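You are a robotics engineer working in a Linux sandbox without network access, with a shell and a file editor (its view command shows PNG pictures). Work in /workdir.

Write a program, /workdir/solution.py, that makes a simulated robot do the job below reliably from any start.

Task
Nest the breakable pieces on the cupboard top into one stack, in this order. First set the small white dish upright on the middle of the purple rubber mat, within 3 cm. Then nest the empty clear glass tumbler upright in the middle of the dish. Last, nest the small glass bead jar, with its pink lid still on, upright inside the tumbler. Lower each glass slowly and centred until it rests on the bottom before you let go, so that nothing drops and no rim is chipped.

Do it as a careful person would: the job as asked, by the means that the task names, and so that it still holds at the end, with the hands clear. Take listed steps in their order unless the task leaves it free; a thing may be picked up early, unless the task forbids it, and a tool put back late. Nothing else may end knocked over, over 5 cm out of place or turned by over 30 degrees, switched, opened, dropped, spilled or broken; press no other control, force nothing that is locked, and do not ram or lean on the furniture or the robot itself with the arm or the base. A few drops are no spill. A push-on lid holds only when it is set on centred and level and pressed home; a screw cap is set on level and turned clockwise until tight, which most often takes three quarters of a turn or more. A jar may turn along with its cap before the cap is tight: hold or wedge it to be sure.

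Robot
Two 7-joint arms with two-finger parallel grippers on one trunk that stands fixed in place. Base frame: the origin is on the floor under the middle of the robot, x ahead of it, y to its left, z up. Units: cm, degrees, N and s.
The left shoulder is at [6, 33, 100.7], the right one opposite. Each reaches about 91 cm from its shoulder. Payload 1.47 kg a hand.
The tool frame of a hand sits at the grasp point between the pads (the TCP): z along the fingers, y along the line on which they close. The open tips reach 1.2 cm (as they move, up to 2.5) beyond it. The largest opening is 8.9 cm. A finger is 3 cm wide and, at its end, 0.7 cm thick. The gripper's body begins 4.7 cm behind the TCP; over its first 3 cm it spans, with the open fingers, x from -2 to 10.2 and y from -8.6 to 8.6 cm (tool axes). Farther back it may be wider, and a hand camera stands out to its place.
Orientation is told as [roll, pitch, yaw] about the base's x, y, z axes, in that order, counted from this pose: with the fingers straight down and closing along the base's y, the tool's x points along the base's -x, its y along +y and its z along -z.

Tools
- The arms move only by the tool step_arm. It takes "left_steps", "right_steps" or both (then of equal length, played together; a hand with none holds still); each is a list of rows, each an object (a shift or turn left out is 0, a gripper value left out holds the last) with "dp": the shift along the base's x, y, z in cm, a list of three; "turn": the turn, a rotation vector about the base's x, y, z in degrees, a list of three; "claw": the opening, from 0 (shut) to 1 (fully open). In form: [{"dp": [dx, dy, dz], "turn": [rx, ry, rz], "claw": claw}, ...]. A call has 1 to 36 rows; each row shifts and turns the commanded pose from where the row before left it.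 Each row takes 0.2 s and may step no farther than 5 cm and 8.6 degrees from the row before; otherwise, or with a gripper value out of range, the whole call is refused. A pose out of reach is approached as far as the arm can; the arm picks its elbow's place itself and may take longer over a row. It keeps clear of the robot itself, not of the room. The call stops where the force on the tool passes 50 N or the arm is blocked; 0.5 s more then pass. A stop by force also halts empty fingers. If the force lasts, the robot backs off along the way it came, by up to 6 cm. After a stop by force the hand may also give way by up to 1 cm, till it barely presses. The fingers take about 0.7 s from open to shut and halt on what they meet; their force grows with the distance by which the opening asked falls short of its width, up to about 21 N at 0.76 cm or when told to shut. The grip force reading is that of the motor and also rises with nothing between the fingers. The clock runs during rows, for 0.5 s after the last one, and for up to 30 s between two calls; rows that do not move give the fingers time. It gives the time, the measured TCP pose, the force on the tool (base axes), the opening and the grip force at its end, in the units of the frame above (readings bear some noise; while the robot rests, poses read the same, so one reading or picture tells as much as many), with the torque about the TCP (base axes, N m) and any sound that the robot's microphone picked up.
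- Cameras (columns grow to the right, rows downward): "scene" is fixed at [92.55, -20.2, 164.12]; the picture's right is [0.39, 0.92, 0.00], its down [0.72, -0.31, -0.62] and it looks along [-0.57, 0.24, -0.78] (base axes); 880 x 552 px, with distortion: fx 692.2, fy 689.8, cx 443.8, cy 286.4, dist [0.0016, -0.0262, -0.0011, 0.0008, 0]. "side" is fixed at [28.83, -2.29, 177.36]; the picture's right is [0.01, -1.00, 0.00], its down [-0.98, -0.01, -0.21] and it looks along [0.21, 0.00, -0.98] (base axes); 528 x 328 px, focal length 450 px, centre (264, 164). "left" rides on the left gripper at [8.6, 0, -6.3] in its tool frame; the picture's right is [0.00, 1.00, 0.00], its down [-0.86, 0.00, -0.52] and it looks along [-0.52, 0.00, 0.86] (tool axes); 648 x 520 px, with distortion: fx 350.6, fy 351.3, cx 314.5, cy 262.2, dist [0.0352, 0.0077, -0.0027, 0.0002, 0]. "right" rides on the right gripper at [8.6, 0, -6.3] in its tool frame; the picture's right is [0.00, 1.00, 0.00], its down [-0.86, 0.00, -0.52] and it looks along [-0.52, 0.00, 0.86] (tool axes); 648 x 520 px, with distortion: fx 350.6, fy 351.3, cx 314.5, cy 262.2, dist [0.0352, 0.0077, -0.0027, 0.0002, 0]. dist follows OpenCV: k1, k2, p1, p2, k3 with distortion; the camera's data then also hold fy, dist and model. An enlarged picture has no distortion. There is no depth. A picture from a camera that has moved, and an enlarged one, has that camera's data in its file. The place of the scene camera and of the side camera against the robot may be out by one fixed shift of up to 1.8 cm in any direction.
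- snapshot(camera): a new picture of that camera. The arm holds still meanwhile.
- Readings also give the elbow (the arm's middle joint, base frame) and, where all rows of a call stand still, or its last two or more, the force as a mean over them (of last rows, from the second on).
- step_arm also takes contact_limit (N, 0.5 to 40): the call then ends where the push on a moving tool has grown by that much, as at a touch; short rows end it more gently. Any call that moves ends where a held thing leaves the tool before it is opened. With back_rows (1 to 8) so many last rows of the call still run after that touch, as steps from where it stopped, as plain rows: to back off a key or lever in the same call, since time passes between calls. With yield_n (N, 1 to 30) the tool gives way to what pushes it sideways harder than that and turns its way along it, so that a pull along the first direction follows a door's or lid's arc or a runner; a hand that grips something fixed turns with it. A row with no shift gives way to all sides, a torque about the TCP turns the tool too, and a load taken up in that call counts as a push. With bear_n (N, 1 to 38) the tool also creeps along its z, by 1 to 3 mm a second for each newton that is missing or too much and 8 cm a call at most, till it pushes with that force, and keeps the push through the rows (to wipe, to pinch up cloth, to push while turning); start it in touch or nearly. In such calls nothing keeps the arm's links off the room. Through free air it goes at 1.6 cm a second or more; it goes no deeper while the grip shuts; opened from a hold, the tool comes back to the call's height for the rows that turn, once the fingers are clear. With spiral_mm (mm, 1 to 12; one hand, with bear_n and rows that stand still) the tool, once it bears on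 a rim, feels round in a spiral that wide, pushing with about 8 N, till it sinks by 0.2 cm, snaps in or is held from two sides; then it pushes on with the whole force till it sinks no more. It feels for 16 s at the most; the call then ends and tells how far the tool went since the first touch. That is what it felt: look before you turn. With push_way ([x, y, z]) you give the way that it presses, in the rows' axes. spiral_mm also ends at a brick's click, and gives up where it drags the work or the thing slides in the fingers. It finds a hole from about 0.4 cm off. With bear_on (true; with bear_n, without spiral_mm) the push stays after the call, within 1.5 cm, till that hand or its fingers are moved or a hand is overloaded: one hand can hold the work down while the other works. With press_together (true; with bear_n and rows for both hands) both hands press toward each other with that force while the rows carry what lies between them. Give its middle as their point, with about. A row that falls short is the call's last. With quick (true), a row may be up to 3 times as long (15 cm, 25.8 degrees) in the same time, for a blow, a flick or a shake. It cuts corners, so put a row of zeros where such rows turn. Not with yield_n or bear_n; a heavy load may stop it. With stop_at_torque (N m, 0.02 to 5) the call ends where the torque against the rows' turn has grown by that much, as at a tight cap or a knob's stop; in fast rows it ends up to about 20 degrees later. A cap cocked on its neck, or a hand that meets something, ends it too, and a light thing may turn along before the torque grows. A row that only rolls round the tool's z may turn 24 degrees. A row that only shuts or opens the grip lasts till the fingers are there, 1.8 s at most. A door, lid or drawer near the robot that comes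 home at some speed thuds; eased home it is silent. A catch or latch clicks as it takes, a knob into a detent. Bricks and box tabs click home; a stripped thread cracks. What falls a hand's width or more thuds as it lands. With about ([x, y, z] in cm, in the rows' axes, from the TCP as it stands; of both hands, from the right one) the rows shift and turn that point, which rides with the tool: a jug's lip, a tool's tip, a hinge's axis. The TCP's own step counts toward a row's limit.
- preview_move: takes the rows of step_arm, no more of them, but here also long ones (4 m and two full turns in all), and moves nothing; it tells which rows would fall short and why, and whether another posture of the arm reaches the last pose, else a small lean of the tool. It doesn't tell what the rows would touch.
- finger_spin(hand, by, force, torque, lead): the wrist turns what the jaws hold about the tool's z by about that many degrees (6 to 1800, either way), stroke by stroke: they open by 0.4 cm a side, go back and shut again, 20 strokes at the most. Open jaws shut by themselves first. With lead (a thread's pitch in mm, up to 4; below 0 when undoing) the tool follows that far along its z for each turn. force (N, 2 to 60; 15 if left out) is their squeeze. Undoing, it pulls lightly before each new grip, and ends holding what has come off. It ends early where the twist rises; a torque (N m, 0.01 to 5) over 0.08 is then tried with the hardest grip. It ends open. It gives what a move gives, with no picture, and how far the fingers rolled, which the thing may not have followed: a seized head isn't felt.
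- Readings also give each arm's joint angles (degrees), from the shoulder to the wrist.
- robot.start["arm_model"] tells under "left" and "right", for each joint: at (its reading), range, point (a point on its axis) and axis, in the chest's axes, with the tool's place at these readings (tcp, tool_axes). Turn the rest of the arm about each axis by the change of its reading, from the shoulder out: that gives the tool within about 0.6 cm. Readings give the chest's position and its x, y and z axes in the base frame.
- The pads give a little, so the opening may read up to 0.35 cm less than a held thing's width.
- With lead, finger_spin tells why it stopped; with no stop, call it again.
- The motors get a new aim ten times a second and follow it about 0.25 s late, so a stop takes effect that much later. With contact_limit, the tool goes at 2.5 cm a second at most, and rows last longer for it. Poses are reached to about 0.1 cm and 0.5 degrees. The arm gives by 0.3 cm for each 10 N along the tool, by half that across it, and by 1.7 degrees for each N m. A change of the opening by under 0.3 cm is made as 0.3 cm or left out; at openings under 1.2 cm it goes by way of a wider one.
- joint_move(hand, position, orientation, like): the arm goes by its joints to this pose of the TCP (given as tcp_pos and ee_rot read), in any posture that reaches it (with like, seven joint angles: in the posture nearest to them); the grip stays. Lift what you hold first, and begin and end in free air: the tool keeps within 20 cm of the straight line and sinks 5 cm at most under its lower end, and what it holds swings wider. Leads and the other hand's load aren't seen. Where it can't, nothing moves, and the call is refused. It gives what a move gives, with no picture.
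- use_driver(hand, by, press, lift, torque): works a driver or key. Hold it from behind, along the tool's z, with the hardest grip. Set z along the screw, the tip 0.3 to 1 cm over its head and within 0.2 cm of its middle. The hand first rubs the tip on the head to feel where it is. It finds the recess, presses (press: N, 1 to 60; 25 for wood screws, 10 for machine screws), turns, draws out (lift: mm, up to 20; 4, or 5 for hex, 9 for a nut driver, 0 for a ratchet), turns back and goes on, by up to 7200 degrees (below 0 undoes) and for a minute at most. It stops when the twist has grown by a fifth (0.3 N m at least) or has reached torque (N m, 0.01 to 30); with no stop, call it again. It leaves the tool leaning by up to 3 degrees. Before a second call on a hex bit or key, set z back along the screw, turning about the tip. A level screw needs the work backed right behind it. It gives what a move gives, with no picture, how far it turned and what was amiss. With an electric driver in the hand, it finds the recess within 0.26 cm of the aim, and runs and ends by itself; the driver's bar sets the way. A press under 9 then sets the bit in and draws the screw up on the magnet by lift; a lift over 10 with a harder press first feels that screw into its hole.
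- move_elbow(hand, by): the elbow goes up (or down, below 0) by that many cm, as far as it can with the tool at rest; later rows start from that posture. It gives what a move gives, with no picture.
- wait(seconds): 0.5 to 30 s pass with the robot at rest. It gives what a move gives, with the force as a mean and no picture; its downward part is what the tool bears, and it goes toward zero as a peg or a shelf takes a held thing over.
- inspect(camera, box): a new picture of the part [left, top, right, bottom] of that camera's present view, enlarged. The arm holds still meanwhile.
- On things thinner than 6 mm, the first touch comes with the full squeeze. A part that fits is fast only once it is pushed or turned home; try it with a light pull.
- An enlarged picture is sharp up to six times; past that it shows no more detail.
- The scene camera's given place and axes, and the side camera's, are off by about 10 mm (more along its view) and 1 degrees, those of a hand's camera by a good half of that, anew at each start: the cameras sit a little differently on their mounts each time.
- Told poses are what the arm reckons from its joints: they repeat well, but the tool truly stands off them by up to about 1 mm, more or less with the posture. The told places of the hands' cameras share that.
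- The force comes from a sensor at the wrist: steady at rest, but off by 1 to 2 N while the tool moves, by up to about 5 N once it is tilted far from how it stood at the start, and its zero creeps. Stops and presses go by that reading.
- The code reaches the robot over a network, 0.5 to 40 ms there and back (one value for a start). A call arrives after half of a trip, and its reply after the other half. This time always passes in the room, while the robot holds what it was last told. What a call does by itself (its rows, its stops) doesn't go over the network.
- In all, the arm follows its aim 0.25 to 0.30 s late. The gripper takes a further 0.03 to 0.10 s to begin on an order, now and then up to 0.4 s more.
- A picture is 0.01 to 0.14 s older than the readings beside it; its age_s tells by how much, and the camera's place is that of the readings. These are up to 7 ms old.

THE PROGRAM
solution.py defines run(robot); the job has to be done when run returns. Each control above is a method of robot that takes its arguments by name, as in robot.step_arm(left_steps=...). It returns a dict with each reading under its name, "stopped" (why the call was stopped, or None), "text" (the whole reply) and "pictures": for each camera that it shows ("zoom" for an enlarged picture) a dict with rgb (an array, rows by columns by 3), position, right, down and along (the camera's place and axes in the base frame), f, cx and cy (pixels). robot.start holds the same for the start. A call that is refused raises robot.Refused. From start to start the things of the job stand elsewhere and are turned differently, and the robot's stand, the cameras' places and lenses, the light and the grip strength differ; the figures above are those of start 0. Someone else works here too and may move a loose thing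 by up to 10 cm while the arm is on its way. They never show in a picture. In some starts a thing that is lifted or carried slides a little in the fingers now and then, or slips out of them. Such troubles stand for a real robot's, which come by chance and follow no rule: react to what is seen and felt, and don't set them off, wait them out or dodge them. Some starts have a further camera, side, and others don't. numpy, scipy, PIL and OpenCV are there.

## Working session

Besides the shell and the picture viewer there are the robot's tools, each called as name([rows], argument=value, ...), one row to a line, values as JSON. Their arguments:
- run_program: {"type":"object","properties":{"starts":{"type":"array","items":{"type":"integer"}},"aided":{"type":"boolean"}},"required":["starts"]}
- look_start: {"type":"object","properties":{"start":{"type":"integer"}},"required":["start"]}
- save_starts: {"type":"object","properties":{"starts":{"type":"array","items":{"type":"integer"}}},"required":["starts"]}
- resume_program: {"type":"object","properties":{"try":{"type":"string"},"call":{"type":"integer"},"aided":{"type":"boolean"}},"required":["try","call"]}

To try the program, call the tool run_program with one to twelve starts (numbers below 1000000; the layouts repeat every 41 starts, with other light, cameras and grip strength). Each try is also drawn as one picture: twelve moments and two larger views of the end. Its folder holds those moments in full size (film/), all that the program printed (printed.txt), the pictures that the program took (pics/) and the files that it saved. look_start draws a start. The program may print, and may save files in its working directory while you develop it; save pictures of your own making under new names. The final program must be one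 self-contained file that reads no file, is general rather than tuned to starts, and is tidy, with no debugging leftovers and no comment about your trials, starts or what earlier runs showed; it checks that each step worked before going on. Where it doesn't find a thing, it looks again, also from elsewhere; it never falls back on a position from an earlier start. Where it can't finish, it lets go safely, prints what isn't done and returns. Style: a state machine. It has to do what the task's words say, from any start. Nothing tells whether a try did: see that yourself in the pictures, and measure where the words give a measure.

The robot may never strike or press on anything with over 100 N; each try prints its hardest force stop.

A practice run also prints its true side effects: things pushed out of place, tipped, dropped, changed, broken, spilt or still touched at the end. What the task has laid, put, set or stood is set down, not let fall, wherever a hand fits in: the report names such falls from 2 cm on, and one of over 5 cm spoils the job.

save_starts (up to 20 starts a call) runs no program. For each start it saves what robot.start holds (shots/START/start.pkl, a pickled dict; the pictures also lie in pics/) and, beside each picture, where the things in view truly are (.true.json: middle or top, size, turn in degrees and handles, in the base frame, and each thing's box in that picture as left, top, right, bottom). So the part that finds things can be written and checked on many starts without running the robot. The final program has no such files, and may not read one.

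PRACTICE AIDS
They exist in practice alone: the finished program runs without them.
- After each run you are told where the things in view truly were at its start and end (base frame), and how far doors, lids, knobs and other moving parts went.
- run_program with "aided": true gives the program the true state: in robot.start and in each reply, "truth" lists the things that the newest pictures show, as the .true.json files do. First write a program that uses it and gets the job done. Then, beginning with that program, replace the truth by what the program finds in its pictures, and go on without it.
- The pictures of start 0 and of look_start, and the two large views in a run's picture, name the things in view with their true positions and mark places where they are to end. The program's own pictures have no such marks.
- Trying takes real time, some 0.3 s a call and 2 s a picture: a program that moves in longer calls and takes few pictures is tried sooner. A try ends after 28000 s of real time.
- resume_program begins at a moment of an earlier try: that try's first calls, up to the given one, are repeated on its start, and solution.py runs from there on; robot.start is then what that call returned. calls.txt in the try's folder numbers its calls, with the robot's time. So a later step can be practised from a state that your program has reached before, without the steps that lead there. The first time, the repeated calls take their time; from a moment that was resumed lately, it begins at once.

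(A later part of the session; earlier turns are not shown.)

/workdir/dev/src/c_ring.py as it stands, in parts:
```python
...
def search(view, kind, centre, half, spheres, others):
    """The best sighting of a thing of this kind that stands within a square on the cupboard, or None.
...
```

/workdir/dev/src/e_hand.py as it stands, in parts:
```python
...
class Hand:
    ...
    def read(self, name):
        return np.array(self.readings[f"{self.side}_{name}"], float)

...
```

```bash
cd /workdir; grep -h "staged\|TRUE\| load \|!!\|match" runs/027_start1031/log.txt | cut -c1-190; echo; tail -32 runs/027_start1042/log.txt | cut -c1-190; echo; tail -22 runs/027_start1033/log.txt | cut -c1-190
```

```text
  68.4    #42 load None top [-0.01  0.01 -0.1 ] tilt 0.0 true tilt,foot (1, 81.9) foot 82.00 w 0.68
  68.4    ** staged dish both 0.35 cm 6.3 deg
  68.4    #43 TRUE in hand [-0.01 -4.16  3.96] change [-0. -0.  0.] down [0.01 0.37 0.93] tilt 0 w 1.6 F [-0.1, 0.0, 0.0] [-0.01, -0.01, -0.02]
  69.7    #44 TRUE in hand [-0.48 -4.14  4.38] change [-0.47  0.01  0.42] down [-0.09  0.37  0.92] tilt 0 w 1.6 F [0.1, 0.0, -0.1] [-0.01, 0.01, -0.02]
  72.7    #45 TRUE in hand [-0.24 -4.13  4.27] change [ 0.24  0.01 -0.11] down [-0.09  0.37  0.92] tilt 1 w 0.6 F [0.0, -0.3, 0.0] [0.02, 0.0, 0.0]
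  83.6       match 1 -0.00 [0. 0. 0.] 32
  83.6       match 27 0.52 [0.3 0.  0.5] 32
  83.6    #51 load False top [ 0.19 -0.13  0.22] tilt 0.1 true tilt,foot (7, 85.7) foot 86.72 w 0.6
  87.8       match 1 0.73 [0. 0. 0.] 33
  87.8       match 27 0.73 [ 0.  0. -0.] 33
  87.8    #54 load False top [ 0.23 -0.09  0.22] tilt 0.0 true tilt,foot (7, 84.5) foot 85.52 w 0.6
  98.8       match 1 0.79 [0. 0. 0.] 33
  98.8       match 27 0.79 [ 0.  0. -0.] 33
  98.8    #62 load False top [ 0.28 -0.17  0.28] tilt 0.2 true tilt,foot (7, 81.7) foot 82.68 w 0.6
  98.8    !! Setback('the dish came to rest 0.5 cm too high')
 101.9       match 1 0.60 [0. 0. 0.] 33
 101.9       match 27 0.60 [ 0.  0. -0.] 33
 101.9    #65 load False top [ 0.26 -0.1   0.26] tilt 0.0 true tilt,foot (7, 84.4) foot 85.36 w 0.6
 110.6       match 1 0.63 [0. 0. 0.] 33
 110.6       match 27 0.65 [0.  0.  0.1] 33
 110.6    #71 load False top [ 0.27 -0.16  0.28] tilt 0.1 true tilt,foot (7, 81.7) foot 82.68 w 0.6
 110.6    !! Setback('the dish came to rest 0.5 cm too high')
 117.7       match 1 0.52 [0. 0. 0.] 32
 117.7       match 27 0.52 [ 0.  0. -0.] 32
 117.7    #75 load False top [ 0.23 -0.08  0.27] tilt 0.1 true tilt,foot (7, 84.5) foot 85.47 w 0.6
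 162.5    #103 load None top [0.11 0.1  0.  ] tilt 0.0 true tilt,foot (1, 82.0) foot 82.00 w 0.68
 162.5    #104 TRUE in hand [ 0.  -4.1  4. ] change [ 0.25  0.03 -0.27] down [0.01 0.37 0.93] tilt 1 w 0.68 F [0.5, 0.2, -1.4] [-0.02, 0.11, -0.02]
 166.0       match 1 0.91 [0. 0. 0.] 32
 166.0       match 27 0.91 [ 0.  0. -0.] 32
 166.0    #106 load False top [ 0.13  0.03 -0.04] tilt 0.1 true tilt,foot (1, 85.4) foot 85.46 w 0.68
 170.1       match 1 0.84 [0. 0. 0.] 32
 170.1       match 27 0.84 [ 0.  0. -0.] 32
 170.1    #109 load False top [ 0.03  0.01 -0.04] tilt 0.2 true tilt,foot (1, 85.4) foot 85.46 w 0.68
 216.1    #137 load None top [-0.04  0.07 -0.  ] tilt 0.0 true tilt,foot (0, 82.0) foot 82.00 w 7.92
 216.1    ** staged tumbler swing 0.00 cm -7.8 deg
 216.1    #138 TRUE in hand [-0.73  0.09  2.15] change [-0.  0.  0.] down [-0.34  0.01  0.94] tilt 0 w 8.76 F [0.3, 0.4, -0.2] [-0.05, 0.02, -0.03]
 217.7    #139 TRUE in hand [-0.48  0.08  2.23] change [ 0.25 -0.01  0.08] down [-0.21  0.    0.98] tilt 0 w 8.76 F [0.3, 0.3, -0.5] [-0.05, 0.02, -0.02]
 233.4       match 1 -0.16 [0. 0. 0.] 61
 233.4       match 27 0.49 [-0.2   0.    0.25] 61
 233.4    #146 load False top [-0.46  0.06 -0.  ] tilt 0.5 true tilt,foot (8, 85.7) foot 86.30 w 7.92
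 240.1       match 1 0.55 [0. 0. 0.] 61
 240.1       match 27 0.58 [-0.03  0.    0.09] 61
 240.1    #151 load False top [-0.33  0.12  0.02] tilt 0.1 true tilt,foot (8, 87.1) foot 87.72 w 7.92
 289.4    #181 load None top [-0.2  -0.05 -0.05] tilt 0.0 true tilt,foot (0, 82.0) foot 82.00 w 5.08
 289.4    ** staged jar swing 0.00 cm 5.1 deg
 289.4    #182 TRUE in hand [-4.74 -0.    4.04] change [-0. -0.  0.] down [-0.87  0.    0.5 ] tilt 0 w 5.96 F [0.5, -0.9, 0.9] [0.04, 0.15, 0.09]
 291.0    #183 TRUE in hand [-5.06  0.04  3.58] change [-0.32  0.04 -0.47] down [-0.91  0.    0.42] tilt 0 w 5.96 F [0.5, -0.8, 0.7] [0.03, 0.12, 0.09]
 304.7       match 1 0.17 [0. 0. 0.] 36
 304.7       match 27 0.89 [ 0.09  0.   -0.05] 36
 304.7    #190 load True top [0.24 0.03 0.12] tilt 5.9 true tilt,foot (5, 85.9) foot 86.42 w 5.08
 314.9       match 1 0.77 [0. 0. 0.] 36
 314.9       match 27 0.77 [0. 0. 0.] 36
 314.9    #195 load False top [-0.25  0.23  0.06] tilt 0.2 true tilt,foot (1, 94.3) foot 94.51 w 5.08
 322.0       match 1 0.85 [0. 0. 0.] 36
 322.0       match 27 0.85 [0. 0. 0.] 36
 322.0    #201 load False top [-0.23  0.22  0.08] tilt 0.2 true tilt,foot (1, 94.4) foot 94.53 w 5.08
 342.0       match 1 0.79 [0. 0. 0.] 36
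 342.0       match 27 0.87 [0.04 0.   0.09] 36
 342.0    #212 load False top [-0.23  0.22  0.11] tilt 0.6 true tilt,foot (1, 85.7) foot 85.86 w 5.08
 342.0    !! Setback('the jar came to rest 1.4 cm too high')
 348.8       match 1 0.84 [0. 0. 0.] 36
 348.8       match 27 0.84 [0. 0. 0.] 36
 348.8    #215 load False top [-0.26  0.19  0.06] tilt 0.3 true tilt,foot (1, 94.4) foot 94.51 w 5.08
 355.7       match 1 0.89 [0. 0. 0.] 36
 355.7       match 27 0.89 [0. 0. 0.] 36
 355.7    #221 load False top [-0.21  0.27  0.12] tilt 0.2 true tilt,foot (1, 94.3) foot 94.47 w 5.08
 371.3       match 1 0.82 [0. 0. 0.] 36
 371.3       match 27 0.84 [-0.04  0.   -0.09] 36
 371.3    #228 load False top [-0.19  0.24  0.08] tilt 0.2 true tilt,foot (1, 85.4) foot 85.53 w 5.08
 371.3    !! Setback('the jar came to rest 1.1 cm too high')
 388.6       match 1 0.57 [0. 0. 0.] 36
 388.6       match 27 0.61 [ 0.09  0.   -0.04] 36
 388.6    #234 load False top [-0.37 -0.07  0.07] tilt 0.1 true tilt,foot (1, 85.4) foot 85.52 w 5.08
 448.4    #268 load None top [-0.2  -0.01 -0.05] tilt 0.0 true tilt,foot (0, 82.0) foot 82.00 w 5.08
 448.4    #269 TRUE in hand [-4.75  0.03  4.09] change [ 0.31 -0.01  0.51] down [-0.87  0.    0.5 ] tilt 0 w 5.08 F [0.6, -0.7, -0.5] [0.02, 0.16, 0.07]
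 451.9       match 1 0.89 [0. 0. 0.] 36
 451.9       match 27 0.90 [ 0.09  0.   -0.05] 36
 451.9    #271 load False top [-0.21 -0.02  0.02] tilt 0.1 true tilt,foot (0, 85.5) foot 85.47 w 5.08
 462.3       match 1 0.77 [0. 0. 0.] 36
 462.3       match 27 0.85 [-0.09  0.    0.05] 36
 462.3    #276 load False top [-0.21 -0.01  0.05] tilt 0.1 true tilt,foot (0, 94.5) foot 94.50 w 5.08
 473.2       match 1 0.94 [0. 0. 0.] 36
 473.2       match 27 0.94 [0. 0. 0.] 36
 473.2    #286 load False top [-0.15 -0.04  0.04] tilt 0.1 true tilt,foot (0, 94.5) foot 94.49 w 5.08

 210.5 #127 approach jar left [ 77.18   8.73 101.74] az -20 lean 30 [18. 35.  1. 71.  0. 44. -2.]
 210.5    #128 seen jar [0.01 0.1  0.05] d20 |
 213.7    #130 seen jar [0.01 0.06 0.05] d16 |
 217.3 #131 grip jar left [82.15  7.5  93.08] az -20 lean 30 [18. 53.  1. 56.  0. 41. -1.]
 220.6    #134 load None top [0.01 0.06 0.05] tilt 0.0 true tilt,foot (0, 82.0) foot 82.00 w 5.0
 220.6    ** staged jar both 0.30 cm -8.6 deg
 220.6    #135 TRUE in hand [-3.17  0.06  5.66] change [-0.  0.  0.] down [-0.5  -0.    0.87] tilt 0 w 5.88 F [-0.2, 0.4, 0.4] [-0.02, -0.01, -0.03]
 222.2    #136 TRUE in hand [-2.15  0.02  6.35] change [ 1.02 -0.05  0.68] down [-0.38 -0.    0.93] tilt 0 w 5.92 F [-0.4, 0.1, 0.5] [0.0, -0.03, -0.02]
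 228.7    #139 TRUE in hand [-2.39 -0.03  6.15] change [-0.24 -0.04 -0.2 ] down [-0.49 -0.    0.87] tilt 4 w 5.0 F [-0.8, 0.5, 1.1] [0.01, 0.08, -0.03]
 238.2       match 1 -0.19 [0. 0. 0.] 35
 238.2       match 27 0.94 [0.21 0.   0.24] 35
 238.2    #144 load True top [-0.47  0.07 -0.02] tilt 7.8 true tilt,foot (4, 85.4) foot 85.72 w 5.0
 238.2 #144 carry jar left [81.8   7.57 96.8 ] az -20 lean 30 [18. 50.  0. 55.  1. 45. -2.]
 246.9 #148 centre jar left [ 54.48  13.68 105.7 ] az -20 lean 23 [ 19.  -8.   3. 119.  -0.  47.   2.]
 246.9       match 1 0.89 [0. 0. 0.] 35
 246.9       match 27 0.91 [-0.09  0.   -0.04] 35
 246.9    #149 load False top [ 0.22 -0.15  0.02] tilt 0.1 true tilt,foot (4, 94.1) foot 94.47 w 5.0
 246.9    #149 seen dish [0.01 0.07 0.05] d29 | tumbler [-0.23 -0.1  -0.05] d23 |
 248.2 #150 lower jar left [ 54.39  13.72 105.76] az -20 lean 22 [ 19.  -8.   3. 119.  -0.  47.   2.]
 248.2       F [ 0.   0.4 -1.2] z 105.76 left 10.08 w 5.0 (array([ 54.5,  13.7, 104.1]), 4, 94.2)
 257.1    #153 step_arm STOP stopped in row 9 (left hand): the force on the tool changed by as much as was asked; the commanded pose now lies on the row's line, as far along as the tool got 
 260.8       F [ 1.4 -0.8 -0.3] z 97.46 left 1.78 w 5.0 (array([54.6, 13.7, 95.8]), 3, 86.0)
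 263.3       F [ 0.8 -0.4 -1.3] z 97.3 left 1.62 w 5.0 (array([54.7, 13.7, 95.7]), 3, 85.8)
 265.7       F [ 1.4 -0.9 -0.3] z 97.32 left 1.64 w 5.0 (array([54.6, 13.7, 95.7]), 3, 85.8)
 270.1    #162 step_arm STOP stopped in row 6 (left hand): the force on the tool changed by as much as was asked; the commanded pose now lies on the row's line, as far along as the tool got 
 273.2       F [ 2.1 -0.5  0.3] z 96.03 left 0.35 w 5.0 (array([54.7, 13.6, 94.4]), 3, 84.6)
 274.4 #164 release jar left [54.5  13.69 96.03] az -20 lean 23 [ 19.  -3.   3. 130.  -1.  30.   2.]
 279.9 #166 verify jar left [ 54.49  13.66 101.97] az -20 lean 23 [ 19.  -7.   3. 124.  -0.  41.   2.]
 283.5    #170 seen dish [0.08 0.03 0.05] d39 | tumbler [-0.26 -0.09 -0.05] d32 | jar [-0.21 -0.08  0.  ] d30 |
 283.5 #170 choose jar left [ 46.45  17.26 114.55] az -21 lean 30 [ 19. -31.   2. 128.   1.  53.  -1.]
 283.5 #170 finish jar left [ 46.45  17.26 114.55] az -21 lean 30 [ 19. -31.   2. 128.   1.  53.  -1.]
 286.6 end; real 561 s wall (np.float64(45.0), np.float64(79.80072147091838)) [array([-0.  , -0.  , -0.  ,  0.23, -0.19,  0.31]), array([ 0.  , -0.01, -0.  ,  0.56,  0.48,  0.3 ])]

 341.8       match 1 0.90 [0. 0. 0.] 36
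 341.8       match 27 0.90 [0. 0. 0.] 36
 341.8    #216 load False top [-0.08 -0.04  0.02] tilt 0.3 true tilt,foot (1, 94.4) foot 94.47 w 5.04
 341.8    #216 seen dish [ 0.01 -0.03  0.05] d30 |
 341.8 #216 seek_base jar left [ 38.43  10.54 105.44] az 80 lean 59 [ 17.  18.  49.  97. -46. 122. 145.]
 347.7    #221 seen dish [-0.13 -0.08  0.05] d33 | tumbler [-0.13 -0.06 -0.05] d27 |
 347.7 #221 carry jar left [ 26.2    7.12 105.58] az 50 lean 59 [ 22. -11.  57. 121. -36. 103. 130.]
 353.2 #225 centre jar left [ 37.88  10.92 105.4 ] az 50 lean 58 [ 16. -10.  46. 124. -46.  90. 121.]
 353.2       match 1 0.92 [0. 0. 0.] 36
 353.2       match 27 0.92 [0. 0. 0.] 36
 353.2    #226 load False top [-0.    0.09 -0.03] tilt 0.4 true tilt,foot (2, 94.4) foot 94.42 w 5.04
 353.2    #226 seen dish [ 0.02 -0.02  0.05] d30 |
 354.5 #227 lower jar left [ 37.83  10.84 105.47] az 50 lean 59 [ 16. -10.  46. 124. -46.  90. 122.]
 354.5       F [ 2.   0.8 -1.7] z 105.47 left 10.04 w 5.04 (array([ 38.7,  11.7, 104.2]), 1, 94.4)
 367.1    #231 step_arm STOP stopped in row 10 (left hand): the force on the tool changed by as much as was asked; the commanded pose now lies on the row's line, as far along as the tool got
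 371.1       F [1.9 0.2 2.7] z 95.48 left 0.05 w 5.04 (array([38.7, 11.7, 94.2]), 1, 84.4)
 372.2 #233 release jar left [37.86 10.82 95.48] az 50 lean 59 [ 16.   2.  48. 130. -52.  86. 137.]
 377.7 #235 verify jar left [ 37.81  10.89 101.34] az 50 lean 59 [ 16.  -6.  47. 127. -48.  88. 128.]
 383.0    #239 seen dish [-0.11  0.01  0.05] d39 | tumbler [-0.05  0.04 -0.05] d33 | jar [-0.08  0.   -0.1 ] d32 |
 383.0 #239 choose jar left [ 50.61  14.99 111.73] az -34 lean 15 [ 27. -11.  -5. 108.   2.  68.  18.]
 383.0 #239 finish jar left [ 50.61  14.99 111.73] az -34 lean 15 [ 27. -11.  -5. 108.   2.  68.  18.]
 383.0 end; real 710 s wall (np.float64(90.0), np.float64(49.57825074938814)) [array([-0.01,  0.01, -0.  ,  0.  ,  0.34,  0.23]), array([ 0.  , -0.01, -0.  ,  0.06,  0.14,  0.52])]
```

```bash
cd /workdir; awk '$1>320' runs/027_start1031/log.txt | grep -v "match" | cut -c1-170 | grep "F \[\|lower\|seen\|STOP\|release"; echo; python - <<'E'
import re,glob
# side forces and stops while lowering in the ordinary runs
for f in sorted(glob.glob('runs/02[456]*/log.txt')):
    L=open(f).read().split('\n'); i=[k for k,l in enumerate(L) if 'lower jar' in l]
    if not i: continue
    F=[l for l in L[i[0]:] if '  F [' in l]
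    v=[[float(x) for x in re.search(r'F \[(.*?)\]',l).group(1).split()]+[float(re.search(r'left (\S+)',l).group(1))] for l in F]
    print(f[5:-8],' | '.join('%.1f %.1f %.1f @%.2f'%(a[0]-v[0][0],a[1]-v[0][1],a[2]-v[0][2],a[3]) for a in v[1:]),F[-1].split(')')[-2][-9:])
E
```

```text
 322.0    #201 seen
 323.2 #202 lower jar right [ 55.29   7.01 105.18] az -50 lean 66 [ 90.  62. -68.  60. -11.  85.  91.]
 323.2       F [-0.3 -0.5 -0.5] z 105.18 left 10.09 w 5.08 (array([ 56.1,   6.1, 104.1]), 1, 94.4)
 332.1    #205 step_arm STOP stopped in row 10 (right hand): the force on the tool changed by as much as was asked; the commanded pose now lies on the row's line, as far 
 336.0       F [ 1.3 -0.6 -0.1] z 96.6 left 1.51 w 5.08 (array([56.2,  6.1, 95.6]), 1, 85.8)
 338.4       F [ 1.1 -0.6 -0.1] z 96.6 left 1.51 w 5.08 (array([56.2,  6.1, 95.6]), 1, 85.8)
 340.9       F [ 1.9 -0.5  0.8] z 96.5 left 1.41 w 5.08 (array([56.1,  6.1, 95.4]), 1, 85.7)
 348.8    #215 seen
 352.4    #218 seen dish [-0.26  0.05  0.05] d41 | tumbler [-0.74  0.12 -0.05] d35 |
 355.7    #221 seen
 356.9 #222 lower jar right [ 55.4    6.89 105.2 ] az -50 lean 66 [ 89.  61. -67.  60. -12.  85.  91.]
 356.9       F [-0.3 -0.4 -0.5] z 105.19 left 10.10 w 5.08 (array([ 56.2,   6. , 104.1]), 1, 94.4)
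 365.8    #225 step_arm STOP stopped in row 13 (right hand): the force on the tool changed by as much as was asked; the commanded pose now lies on the row's line, as far 
 370.2       F [1.  0.4 0.9] z 96.17 left 1.08 w 5.08 (array([56.3,  6. , 95.1]), 1, 85.4)
 388.6    #234 seen
 389.9 #235 lower jar right [ 92.8  -15.89  96.13] az 10 lean 66 [  7.  66.   4.  49. -31.  -2.  28.]
 389.9       F [ 0.1 -1.  -0.4] z 96.12 left 3.48 w 5.08 (array([ 94. , -15.6,  95.1]), 1, 85.3)
 395.0    #238 step_arm STOP stopped in row 12 (right hand): the force on the tool changed by as much as was asked; the commanded pose now lies on the row's line, as far 
 399.1       F [ 0.4 -1.   0.9] z 92.75 left 0.11 w 5.08 (array([ 94.1, -15.6,  91.7]), 1, 82.0)
 401.6       F [ 0.7 -0.9  3.5] z 92.75 left 0.11 w 5.08 (array([ 94.1, -15.6,  91.7]), 1, 82.0)
 402.7 #242 release jar right [ 92.84 -15.84  92.75] az 11 lean 66 [  8.  70.   0.  47. -30.  -4.  30.]
 414.2    #248 seen dish [-0.13  0.09  0.05] d39 | tumbler [-0.45 -0.03 -0.05] d32 |
 418.2    #251 seen dish [-0.06  0.04  0.05] d30 | tumbler [-0.42  0.01 -0.05] d24 |
 423.9    #254 seen dish [-0.16  0.13  0.05] d39 | tumbler [-0.46  0.07 -0.05] d32 | jar [-0.4   0.46  0.05] d63 |
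 438.7    #262 seen jar [-0.24  0.01  0.05] d20 |
 441.8    #264 seen jar [-0.2  -0.    0.05] d16 |
 448.4    #269 TRUE in hand [-4.75  0.03  4.09] change [ 0.31 -0.01  0.51] down [-0.87  0.    0.5 ] tilt 0 w 5.08 F [0.6, -0.7, -0.5] [0.02, 0.16, 0.07]
 462.3    #276 seen
 467.8    #281 seen dish [-0.26  0.17  0.05] d33 | tumbler [-0.51  0.08 -0.05] d27 |
 473.2    #286 seen
 474.4 #287 lower jar right [ 55.17   6.38 105.29] az -10 lean 60 [119.  48. -86. 111.  -6.  27.  67.]
 474.4       F [ 0.3 -0.6 -0.7] z 105.29 left 10.06 w 5.08 (array([ 56.4,   6.2, 104.1]), 0, 94.5)
 483.2    #290 step_arm STOP stopped in row 15 (right hand): the force on the tool changed by as much as was asked; the commanded pose now lies on the row's line, as far 
 488.2       F [ 0.6 -1.1 -0.4] z 95.69 left 0.46 w 5.08 (array([56.4,  6.1, 94.6]), 1, 84.9)
 490.6       F [ 1.2 -1.2  0.1] z 95.68 left 0.45 w 5.08 (array([56.4,  6.1, 94.5]), 1, 84.8)
 493.1       F [ 0.7 -1.   0. ] z 95.64 left 0.41 w 5.08 (array([56.5,  6.1, 94.5]), 1, 84.8)
 494.2    #297 step_arm STOP stopped in row 3 (right hand): the force on the tool changed by as much as was asked; the commanded pose now lies on the row's line, as far a
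 496.5       F [ 1.  -1.   0.6] z 95.63 left 0.40 w 5.08 (array([56.4,  6.1, 94.5]), 1, 84.8)
 499.0       F [ 1.7 -1.2  2.5] z 95.53 left 0.30 w 5.08 (array([56.5,  6.1, 94.4]), 1, 84.7)
 500.1 #301 release jar right [55.23  6.32 95.53] az -10 lean 61 [115.  56. -78. 116.  -4.  17.  74.]
 511.1    #308 seen dish [-0.08 -0.04  0.05] d39 | tumbler [-0.49 -0.02 -0.05] d32 | jar [-0.48 -0.02  0.  ] d31 |

024_start1002 0.1 -0.4 1.2 @0.06 | -0.2 -0.5 3.9 @0.05 , 0, 84.5
024_start1003 0.1 0.1 1.2 @0.07 | 0.1 0.5 3.9 @0.05 , 0, 84.5
024_start1007 -0.2 0.0 0.6 @0.11 | 0.3 0.0 3.7 @0.09 , 0, 84.5
024_start1008 -0.2 -0.1 1.5 @0.07 , 0, 84.5
024_start1012 0.0 -0.3 1.1 @0.07 | -0.4 -0.4 3.6 @0.06 , 1, 84.5
024_start1043 0.1 -0.3 1.2 @0.04 | -0.2 -0.5 4.0 @0.02 , 0, 84.5
024_start1045 1.3 -1.1 0.5 @0.27 | 0.6 -0.8 0.0 @0.24 | 0.3 -0.4 0.1 @0.09 | 0.0 -0.4 1.5 @0.02 , 1, 84.5
024_start1052 -0.1 0.2 1.8 @0.10 , 0, 84.5
024_start1053 -0.2 0.2 1.4 @0.06 , 0, 84.5
024_start1074 -0.3 0.0 1.3 @-0.00 | -0.6 0.3 4.2 @-0.01 , 0, 84.5
024_start1077 0.2 -0.1 1.1 @0.09 | 0.8 -0.7 3.8 @0.07 , 0, 84.5
024_start94 0.0 0.5 1.5 @0.05 , 0, 84.5
025_start1050 0.0 -0.2 1.9 @0.09 , 0, 84.5
025_start1051 -0.1 0.3 1.0 @0.07 | 0.3 0.6 3.8 @0.05 , 0, 84.5
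025_start1055 -0.2 -0.1 1.3 @0.08 | 0.1 -0.4 3.8 @0.07 , 0, 84.5
025_start1056 0.1 -0.1 1.6 @0.06 , 0, 84.5
025_start1057 0.1 -0.1 1.2 @0.08 | 0.1 -0.1 3.7 @0.07 , 0, 84.5
025_start1060 0.3 0.1 1.2 @0.10 | 0.6 0.5 4.0 @0.09 , 0, 84.5
025_start1061 -0.1 -0.2 0.1 @0.71 | -0.3 0.1 0.1 @0.58 | -0.5 -0.2 0.2 @0.58 | 0.0 0.1 2.2 @0.10 , 0, 84.5
025_start1064 0.1 0.1 0.4 @0.13 | -0.2 0.0 0.9 @0.08 | -0.1 0.5 3.8 @0.06 , 0, 84.5
025_start1065 -0.3 -0.2 1.2 @0.10 | -0.4 -0.6 3.9 @0.09 , 0, 84.5
025_start1094 0.2 -0.6 1.4 @0.04 , 0, 84.5
025_start23 -0.2 -0.1 1.0 @0.07 | -0.2 -0.2 3.8 @0.06 , 0, 84.5
026_start1025 0.4 0.0 1.7 @0.05 , 0, 84.5
026_start1026 0.0 0.0 1.3 @0.07 | -0.2 -0.2 4.6 @0.05 , 0, 84.5
026_start1027 0.0 0.1 1.7 @0.10 , 0, 84.5
026_start1028 -0.6 0.0 1.8 @0.03 , 0, 84.5
026_start1029 0.4 -0.4 1.2 @0.03 | 0.6 -0.3 3.8 @0.02 , 0, 84.5
026_start1030 -0.1 0.0 1.1 @0.08 | -0.2 0.4 3.7 @0.07 , 0, 84.5
026_start1032 0.1 0.3 1.1 @0.01 | 0.1 0.2 4.0 @-0.00 , 0, 84.5
026_start1034 0.0 0.1 1.3 @0.04 | 0.3 0.1 3.9 @0.04 , 0, 84.5
026_start1035 -0.1 0.0 1.3 @0.06 | 0.0 0.0 3.9 @0.05 , 0, 84.5
026_start1054 -0.1 0.2 1.0 @0.06 | -0.3 0.0 4.3 @0.04 , 0, 84.5
026_start1061 -0.1 0.1 1.3 @0.06 | -0.2 -0.1 3.8 @0.05 , 0, 84.5
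026_start1063 0.1 0.0 0.6 @0.04 | 0.1 0.0 4.3 @0.03 , 0, 84.5
```

```bash
cd /workdir; ls; ls dev dev/src; wc -l dev/src/*.py; cat dev/build.sh
```

```text
dev
pics
runs
shots
solution.py
start0
dev:
base.py
build.sh
collect.py
common.py
debug.py
e1.py
e2.py
e3.py
grid.py
kin.py
lib.py
list.py
m.png
m1.png
m2.png
mont.py
probe.py
probe1.py
reach.py
src
t_apart.py
t_arm.py
t_bundle.py
t_cal.py
t_close.py
t_corner.py
t_dish.py
t_dish2.py
t_expo.py
t_find.py
t_find2.py
t_fing.py
t_fing2.py
t_hint.py
t_in2.py
t_in3.py
t_in4.py
t_inhand.py
t_kin.py
t_near.py
t_noise.py
t_plan.py
t_prof.py
t_ring2.py
t_search.py
t_show.py
t_slide.py
t_small.py
t_strip.py
t_strip2.py
t_strip3.py
t_sup.py
t_take.py
t_take2.py
t_wall.py
t_wall2.py
t_wall3.py
t_wall4.py
t_wall5.py
t_wall6.py
t_wall7.py
t_wall8.py
t_wall9.py
t_x.py
trouble.py
vis0.py

dev/src:
a_head.py
b_view.py
c_ring.py
d_arm.py
e_hand.py
f_grasp.py
g_job.py
  160 dev/src/a_head.py
  254 dev/src/b_view.py
  178 dev/src/c_ring.py
  133 dev/src/d_arm.py
  350 dev/src/e_hand.py
   68 dev/src/f_grasp.py
  355 dev/src/g_job.py
 1498 total
#!/bin/bash
cd /workdir; cat dev/src/[a-z]_*.py > solution.py; [ "$1" = debug ] && cat dev/debug.py >> solution.py; python -m py_compile solution.py; rm -rf __pycache__; wc -l solution.py
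```

```bash
cd /workdir; cat dev/src/a_head.py dev/src/b_view.py
```

```text
"""Nest a dish, a tumbler and a bead jar into one stack on the purple mat.

A state machine (class Job) drives the work.  The hand cameras are first
calibrated on the mat.  Each piece is then found by its round rim, taken with a
grasp that is planned for reach and clearance, checked in the fingers, centred
over what lies below it and lowered until its weight has left the hand.
Lengths are in cm, angles in degrees unless a name says otherwise.
"""
from copy import copy
from dataclasses import dataclass
from functools import cached_property
from itertools import product

import cv2
import numpy as np
from scipy import ndimage
from scipy.optimize import least_squares
from scipy.spatial.transform import Rotation

UP = np.array([0.0, 0.0, 1.0])
TOOL_DOWN = np.diag([-1.0, 1.0, -1.0])
FULL_OPENING = 8.89
PAD_CORNER = (-1.45, 1.0)   # x and z, in the tool frame, of the open pads' corner that is farthest from the camera

CUPBOARD_HEIGHT = 82.0
CUPBOARD_DEPTH = 50.0
MAT_HALF = np.array([11.3, 7.6])
MAT_HEIGHT = CUPBOARD_HEIGHT + 0.15


class Setback(Exception):
    """A step did not work out; the state machine decides how to go on."""


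class NoWay(Setback):
    """No pose that would serve can be got to; nothing has moved."""


@dataclass(frozen=True)
class Kind:
    """Shape of a round, upright thing."""
    name: str
    radius: float        # at its widest
    height: float
    circles: tuple       # (radius, depth under the top) of the circles that outline its top part
    floor: float = 0.0   # how far above its foot the next piece rests in it
    weight: float = 0.0  # N
    grip: float = 0.0    # opening of the fingers that hold it
    gape: float = 0.0    # opening of the fingers that go round it
    shows_through: tuple = ()   # further circles that show through its wall

    @property
    def ring(self):
        return self.circles[0][0]


DISH = Kind("dish", 5.55, 3.55, ((5.5, 0.0),), floor=1.1, weight=1.5, grip=0.66, gape=3.0)
TUMBLER = Kind("tumbler", 4.0, 9.25, ((3.89, 0.0),), floor=1.2, weight=2.9, grip=7.88, gape=8.89, shows_through=((3.3, 8.2),))
JAR = Kind("jar", 3.0, 9.65, ((2.44, 0.0), (2.5, 1.8)), weight=1.3, grip=5.03, gape=7.0)
BOTTLE = Kind("bottle", 3.6, 21.8, ((1.5, 0.0), (1.5, 1.5)))
PIECES = (DISH, TUMBLER, JAR)
BELOW = {TUMBLER: DISH, JAR: TUMBLER}


# ---------------------------------------------------------------- geometry

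def unit(vector):
    return vector / np.linalg.norm(vector, axis=-1, keepdims=True)


def turn(rotation_vector):
    """Rotation matrices from rotation vectors in radians."""
    return Rotation.from_rotvec(rotation_vector).as_matrix()


def turn_between(first, second):
    """Rotation vectors in radians that take the first axes to the second."""
    return Rotation.from_matrix(second @ np.swapaxes(first, -1, -2)).as_rotvec()


def heading(angle):
    """Level unit vectors at the given angles from the base's x."""
    angle = np.radians(angle)
    return np.stack([np.cos(angle), np.sin(angle), np.zeros_like(angle)], axis=-1)


def bearing(vector):
    return np.degrees(np.arctan2(vector[..., 1], vector[..., 0]))


def tool_axes(azimuth, lean, roll=0.0):
    """Fingers that lean from straight down toward an azimuth; at roll 0 the camera rides on top."""
    angles = np.stack(np.broadcast_arrays(azimuth, np.negative(lean), np.add(roll, 180.0)), axis=-1)
    return Rotation.from_euler("ZYZ", angles, degrees=True).as_matrix() @ TOOL_DOWN


def spins(step):
    """Turns about the vertical, all round."""
    return turn(np.radians(np.arange(0.0, 360.0, step))[:, None] * UP)


def righted(axes, load):
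    """The tool axes nearest to these with which a load stands upright."""
    return Rotation.align_vectors(UP, axes @ load.axis)[0].as_matrix() @ axes


def combinations(*values):
    """One array for each list of values, together running through all combinations."""
    return np.array(list(product(*values)), dtype=float).T


def ring_spokes(axis, count):
    """Evenly spaced unit vectors at right angles to an axis that does not run along y."""
    first = unit(np.cross(axis, [0.0, 1.0, 0.0]))
    angles = np.linspace(0.0, 2 * np.pi, count, endpoint=False)[:, None]
    return np.cos(angles) * first + np.sin(angles) * np.cross(axis, first)


@dataclass
class Thing:
    """A round thing, placed by the middle of its top and its upward axis."""
    kind: Kind
    top: np.ndarray
    axis: np.ndarray

    @property
    def foot(self):
        return self.top - self.kind.height * self.axis

    @property
    def tilt(self):
        return np.degrees(np.arccos(np.clip(self.axis[2], -1.0, 1.0)))

    @property
    def rim(self):
        return self.top + self.kind.ring * ring_spokes(self.axis, 16)

    def apart(self, place):
        """The level distance from the middle of its top to a place."""
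        return np.linalg.norm(self.top[:2] - place[:2])

    def moved(self, position, axes):
        """The thing, given in a frame, as seen from where that frame has this pose."""
        return Thing(self.kind, position + axes @ self.top, axes @ self.axis)

    def within(self, position, axes):
        """The thing in the frame that has this pose."""
        return Thing(self.kind, (self.top - position) @ axes, self.axis @ axes)


def standing(kind, place, height):
    """An upright thing whose foot is at this place and height."""
    return Thing(kind, np.array([place[0], place[1], height + kind.height]), UP)


def nested(kind, base):
    """A thing that stands in the middle of another."""
    return standing(kind, base.top, base.foot[2] + base.kind.floor)


# ---------------------------------------------------------------- pictures

class View:
    """A picture with its camera; mount corrects the camera's told turn and place."""

    def __init__(self, picture, mount=np.zeros(6)):
        self.picture = picture
        told = Rotation.from_matrix(np.array([picture[k] for k in ("right", "down", "along")]).T).as_matrix()
        self.axes = told @ turn(mount[:3])
        self.position = np.asarray(picture["position"], float) + told @ mount[3:]
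        self.focal = np.array([picture["f"], picture.get("fy", picture["f"])], float)
        self.centre = np.array([picture["cx"], picture["cy"]], float) - 0.5
        self.dist = np.asarray(picture.get("dist", np.zeros(5)), float)
        self.size = np.array(picture["rgb"].shape[1::-1])

    def within(self, position, axes):
        """The view in the frame that has this pose."""
        view = copy(self)
        view.position, view.axes = (self.position - position) @ axes, axes.T @ self.axes
        return view

    def project(self, points):
        """Pixels of points; points that are out of sight land far outside the picture."""
        local = (points - self.position) @ self.axes
        depth = np.maximum(local[..., 2], 1e-3)
        x, y = local[..., 0] / depth, local[..., 1] / depth
        k1, k2, p1, p2, k3 = self.dist
        r2 = np.minimum(x * x + y * y, 2.0)
        gain = 1 + r2 * (k1 + r2 * (k2 + r2 * k3))
        bent = np.stack([x * gain + 2 * p1 * x * y + p2 * (r2 + 2 * x * x),
                         y * gain + 2 * p2 * x * y + p1 * (r2 + 2 * y * y)], axis=-1)
        return np.where(r2[..., None] < 2.0, bent * self.focal + self.centre, -1e3)

    def inside(self, pixels, border=3):
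        return np.all((pixels >= border) & (pixels < self.size - 1 - border), axis=-1)

    def local_rays(self, pixels):
        """Rays through pixels, in the camera's own axes."""
        bent = ((pixels - self.centre) / self.focal).reshape(-1, 1, 2)
        flat = cv2.undistortPoints(bent, np.eye(3), self.dist).reshape(-1, 2)
        return np.column_stack([flat, np.ones(len(flat))])

    def on_level(self, local_rays, height):
        """Where rays meet a level plane."""
        rays = local_rays @ self.axes.T
        return self.position + rays * ((height - self.position[2]) / np.minimum(rays[:, 2:], -1e-3))

    def sample(self, image, points):
        """Values of an image at a 2-D array of points, and which of them are in the picture."""
        pixels = self.project(points).astype(np.float32)
        return cv2.remap(image, pixels, None, cv2.INTER_LINEAR, borderMode=cv2.BORDER_REPLICATE), self.inside(pixels)

    def pixel_size(self, point):
        return np.linalg.norm(point - self.position) / self.focal[0]

    @cached_property
    def logs(self):
        """Logarithms of the colour channels, counted from the picture's white."""
        logs = np.log(cv2.GaussianBlur(self.picture["rgb"].astype(np.float32), (0, 0), 0.7) + 8.0)
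        coarse = logs[::4, ::4].reshape(-1, 3)
        level = coarse.mean(axis=1)
        bright = coarse[(level >= np.percentile(level, 60)) & (np.ptp(coarse, axis=1) < 0.35)]
        return logs - np.median(bright if len(bright) else coarse, axis=0)

    @cached_property
    def burnt(self):
        """From 0 to 1, how near each colour channel is to being overexposed."""
        return np.clip((cv2.GaussianBlur(self.picture["rgb"].astype(np.float32), (0, 0), 0.7) - 245.0) / 7.0, 0, 1)

    @cached_property
    def shade(self):
        return self.logs.mean(axis=2)

    @cached_property
    def tints(self):
        """Red and blue against green."""
        logs = cv2.GaussianBlur(self.logs, (0, 0), 0.8)
        return logs[..., 0] - logs[..., 1], logs[..., 2] - logs[..., 1]

    @cached_property
    def purple(self):
        red, blue = self.tints
        return (red > 0.14) & (blue > 0.3) & (blue > red + 0.03) & (self.shade > -2.0)

    @cached_property
    def pink(self):
        """From 0 to 1, how well each pixel matches the jar's lid, which turns pale where its red is overexposed."""
        red, blue = self.tints
        plain = np.clip((red - 0.08) / 0.16, 0, 1) * np.clip((red - blue - 0.04) / 0.08, 0, 1)
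        pale = np.clip((red - 0.02) / 0.08, 0, 1) * self.burnt[..., 0] * (1 - self.burnt[..., 1])
        return (np.maximum(plain, pale) * np.clip((blue + 0.06) / 0.06, 0, 1) * (red < 0.8) * (self.shade > -1.9)).astype(np.float32)

    @cached_property
    def yellow(self):
        """From 0 to 1, how well each pixel matches the bottle's cap."""
        red, blue = self.tints
        return (np.clip((-blue - 0.3) / 0.4, 0, 1) * (red > 0.0) * (red < 0.45)).astype(np.float32)


def level_grid(centre, half, cell, height):
    """Points of a level square, indexed by x and y."""
    steps = np.arange(-half, half + cell / 2, cell)
    return np.stack(np.broadcast_arrays(centre[0] + steps[:, None], centre[1] + steps[None, :], height), axis=-1)


# ---------------------------------------------------------------- the mat and the cameras' mounts

def mat_outline(view):
    """Rays, in the camera's axes, to the mat's edge where it lies against the bright cupboard."""
    mask = cv2.morphologyEx(view.purple.astype(np.uint8), cv2.MORPH_OPEN, np.ones((5, 5), np.uint8))
    contours = cv2.findContours(mask, cv2.RETR_EXTERNAL, cv2.CHAIN_APPROX_NONE)[0]
    contour = max(contours, key=cv2.contourArea, default=None)
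    if contour is None or cv2.contourArea(contour) * view.pixel_size(view.position * [1, 1, 0] + MAT_HEIGHT * UP) ** 2 < 25:
        return np.zeros((0, 3))
    pixels = contour[:, 0].astype(float)
    along = unit(np.roll(pixels, -4, axis=0) - np.roll(pixels, 4, axis=0) + 1e-6)
    outward = np.column_stack([-along[:, 1], along[:, 0]])
    steps = np.arange(-5.0, 5.1, 0.5)
    probes = (pixels[:, None] + steps[None, :, None] * outward[:, None]).astype(np.float32)
    green = cv2.remap(np.exp(view.logs[..., 1]), probes, None, cv2.INTER_LINEAR)
    low, high = green[:, :3].mean(axis=1), green[:, -3:].mean(axis=1)
    share = np.clip((green - low[:, None]) / np.maximum(high - low, 1e-3)[:, None], -0.3, 1.3)
    crossing = np.argmax(share > 0.5, axis=1).clip(1)
    before, after = share[np.arange(len(share)), crossing - 1], share[np.arange(len(share)), crossing]
    offset = steps[crossing] - 0.5 * (after - 0.5) / np.maximum(after - before, 1e-3)
    good = (high > 1.6 * low) & (np.abs(offset) < 3) & view.inside(pixels, 7)
    edge = (pixels + offset[:, None] * outward)[good]
    return view.local_rays(edge[::max(1, len(edge) // 150)]) if len(edge) >= 40 else np.zeros((0, 3))


def mat_distance(points, mat):
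    """Signed distance of points from the edge of the mat, which is [x, y, turn]."""
    axes = heading(np.array([mat[2], mat[2] + 90.0]))[:, :2]
    return np.max(np.abs((points[..., :2] - mat[:2]) @ axes.T) - MAT_HALF, axis=-1)


def mat_points(mat):
    """Points of a coarse grid that spans the mat with a margin."""
    shares = combinations((-1.15, 0.0, 1.15), (-1.15, 0.0, 1.15)).T
    return np.append(mat[:2], MAT_HEIGHT) + shares * MAT_HALF @ heading(np.array([mat[2], mat[2] + 90.0]))


def find_mat(view):
    """The mat as [x, y, turn], or None unless enough of its outline shows to fix its middle."""
    rays = mat_outline(view)
    if not len(rays):
        return None
    points = view.on_level(rays, MAT_HEIGHT)[:, :2]
    (x, y), _, angle = cv2.minAreaRect(points.astype(np.float32))
    fits = [least_squares(lambda mat: mat_distance(points, mat), [x, y, angle + quarter], loss="cauchy", f_scale=0.3)
            for quarter in (0.0, 90.0)]
    mat = min(fits, key=lambda fit: fit.cost).x
    near = points[np.abs(mat_distance(points, mat)) < 0.7] - mat[:2]
    sides = near @ heading(np.array([mat[2], mat[2] + 90.0]))[:, :2].T
    seen = [np.sum(sign * sides[:, k] > MAT_HALF[k] - 0.7) >= 10 for k in (0, 1) for sign in (-1, 1)]
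    return mat if sum(seen) >= 3 and len(near) > 0.6 * len(points) else None


def pad_outline(views):
    """Rays, in a hand camera's axes, to the inner edges of the open fingers, which are black in all of its pictures."""
    black = np.max([view.shade for view in views], axis=0) < -1.0
    middle = black.shape[1] // 2
    pixels = [(middle + side * (np.argmax(black[row, middle::side]) - 0.5), row) for side in (-1, 1)
              for row in range(len(black) // 2, len(black), 3) if black[row, middle::side].any()]
    if len(pixels) < 20:
        raise Setback("the fingers do not show in the pictures")
    return views[0].local_rays(np.array(pixels))


def pad_distance(view, local_rays):
    """Signed distance from the open pads' edge at which rays, of a view in the tool frame, meet the pads' planes."""
    rays = local_rays @ view.axes.T
    points = view.position + rays * (np.sign(rays[:, 1:2]) * FULL_OPENING / 2 - view.position[1]) / rays[:, 1:2]
    return np.maximum(PAD_CORNER[0] - points[:, 0], points[:, 2] - PAD_CORNER[1])


def fit_mount(views, last_pose, mat):
    """The mount that makes a hand camera's views agree on the mat, far off, and on the pads, close by.

    Gives the mount, the mat and the worst misfit.
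    """
    outlines = [(view.picture, mat_outline(view)) for view in views]
    outlines = [(picture, rays) for picture, rays in outlines if len(rays)]
    if len(outlines) < 2:
        raise Setback("there are too few views of the mat")
    pads, spread = pad_outline(views), np.array([0.012] * 3 + [0.7] * 3)

    def misfits(values):
        on_mat = [mat_distance(View(picture, values[:6]).on_level(rays, MAT_HEIGHT), values[6:]) for picture, rays in outlines]
        return on_mat + [pad_distance(View(views[-1].picture, values[:6]).within(*last_pose), pads)]

    values = np.concatenate([np.zeros(6), mat])
    for scale in (1.0, 0.25, 0.08):
        values = least_squares(lambda v: np.concatenate(misfits(v) + [0.3 * scale * v[:6] / spread]), values,
                               x_scale=np.append(spread, [1, 1, 3]), loss="cauchy", f_scale=scale).x
    return values[:6], values[6:], max(np.median(np.abs(misfit)) for misfit in misfits(values))


# ---------------------------------------------------------------- the cupboard and the wall

EDGE_CELL = 0.3


def level_edges(view, centre):
    """Places and normal directions of the edges in a picture, laid onto the cupboard top; the black fingers are left out."""
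    grid = level_grid(centre, 75.0, EDGE_CELL, CUPBOARD_HEIGHT)
    shade, seen = view.sample(view.shade, grid)
    usable = ndimage.binary_erosion(seen & ~view.sample(view.purple.astype(np.uint8), grid)[0].astype(bool), iterations=3)
    by_black = ndimage.minimum_filter(ndimage.maximum_filter(shade, 5), 17) < -1.2
    lit = ndimage.maximum_filter(shade, 7) > -0.6
    slopes = [ndimage.gaussian_filter(shade, 1.0, order=order) for order in ((0, 1), (1, 0))]
    edges = cv2.Canny(*[np.clip(2000 * slope, -3e4, 3e4).astype(np.int16) for slope in slopes], 8, 20, L2gradient=True)
    keep = (edges > 0) & usable & lit & ~by_black
    return grid[keep], np.degrees(np.arctan2(slopes[0][keep], slopes[1][keep]))


def line_lengths(points, normals, angle, offsets):
    """How long a stretch of edge, darker on its far side, lies along each line with this normal and these offsets."""
    points = points[np.abs((normals - angle) % 360 - 180) < 12]
    along = np.round(points @ heading(angle + 90.0) / 1.5).astype(int)
    across = np.round((points @ heading(angle) - offsets[0]) / (offsets[1] - offsets[0])).astype(int)
    keep = (across >= 0) & (across < len(offsets))
    hits = np.zeros((len(offsets), 301), bool)
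    hits[across[keep], along[keep].clip(-150, 150) + 150] = True
    unbroken = ndimage.binary_opening(ndimage.maximum_filter1d(hits, 2, axis=0), np.ones((1, 4), bool))
    return ndimage.maximum_filter1d(np.clip(1.5 * unbroken.sum(axis=1) - 6.0, 0, 35), 9)


def find_wall(views, mat, shoulders):
    """The wall as (direction of its normal, offset), by the back and front edges of the cupboard top; or None."""
    edges = [level_edges(view, mat) for view in views]
    middle, offsets, angles = np.append(mat[:2], 0.0), np.arange(0.0, CUPBOARD_DEPTH + 0.1, 0.5), np.arange(360.0)
    back = np.array([sum(line_lengths(points - middle, normals, angle, offsets) for points, normals in edges) for angle in angles])
    front = np.roll(back, 180, axis=0)[:, ::-1]
    nearest = np.maximum(np.max(heading(angles) @ (shoulders - middle).T, axis=1) + 10.0, 5.0)
    allowed = (offsets > nearest[:, None]) & (offsets < CUPBOARD_DEPTH - 3.0)
    score = ndimage.uniform_filter(allowed * np.sqrt(back * front), (3, 5), mode=("wrap", "constant"))
    row, column = np.unravel_index(score.argmax(), score.shape)
    return (angles[row], offsets[column] + middle @ heading(angles[row])) if score.max() > 25.0 else None


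def refine_wall(views, mat, wall):
    """The wall, set onto the dark seam that runs between it and the cupboard top."""
    points, normals = (np.concatenate(parts) for parts in zip(*[level_edges(view, mat) for view in views]))
    points = points[np.abs((normals - wall[0]) % 360 - 180) < 20]
    middle, normal = np.append(mat[:2], 0.0), heading(wall[0])
    pivot = middle + (wall[1] - middle @ normal) * normal
    turns, shifts = combinations(np.arange(-3.0, 3.1, 0.25), np.arange(-3.5, 3.0, 0.1))
    directions = heading(wall[0] + turns)
    offsets = directions @ pivot + shifts
    votes = np.sum(np.abs(points @ directions.T - offsets) < 0.25, axis=0)
    return (wall[0] + turns[votes.argmax()], offsets[votes.argmax()] + 0.25) if votes.max() > 80 else wall
```

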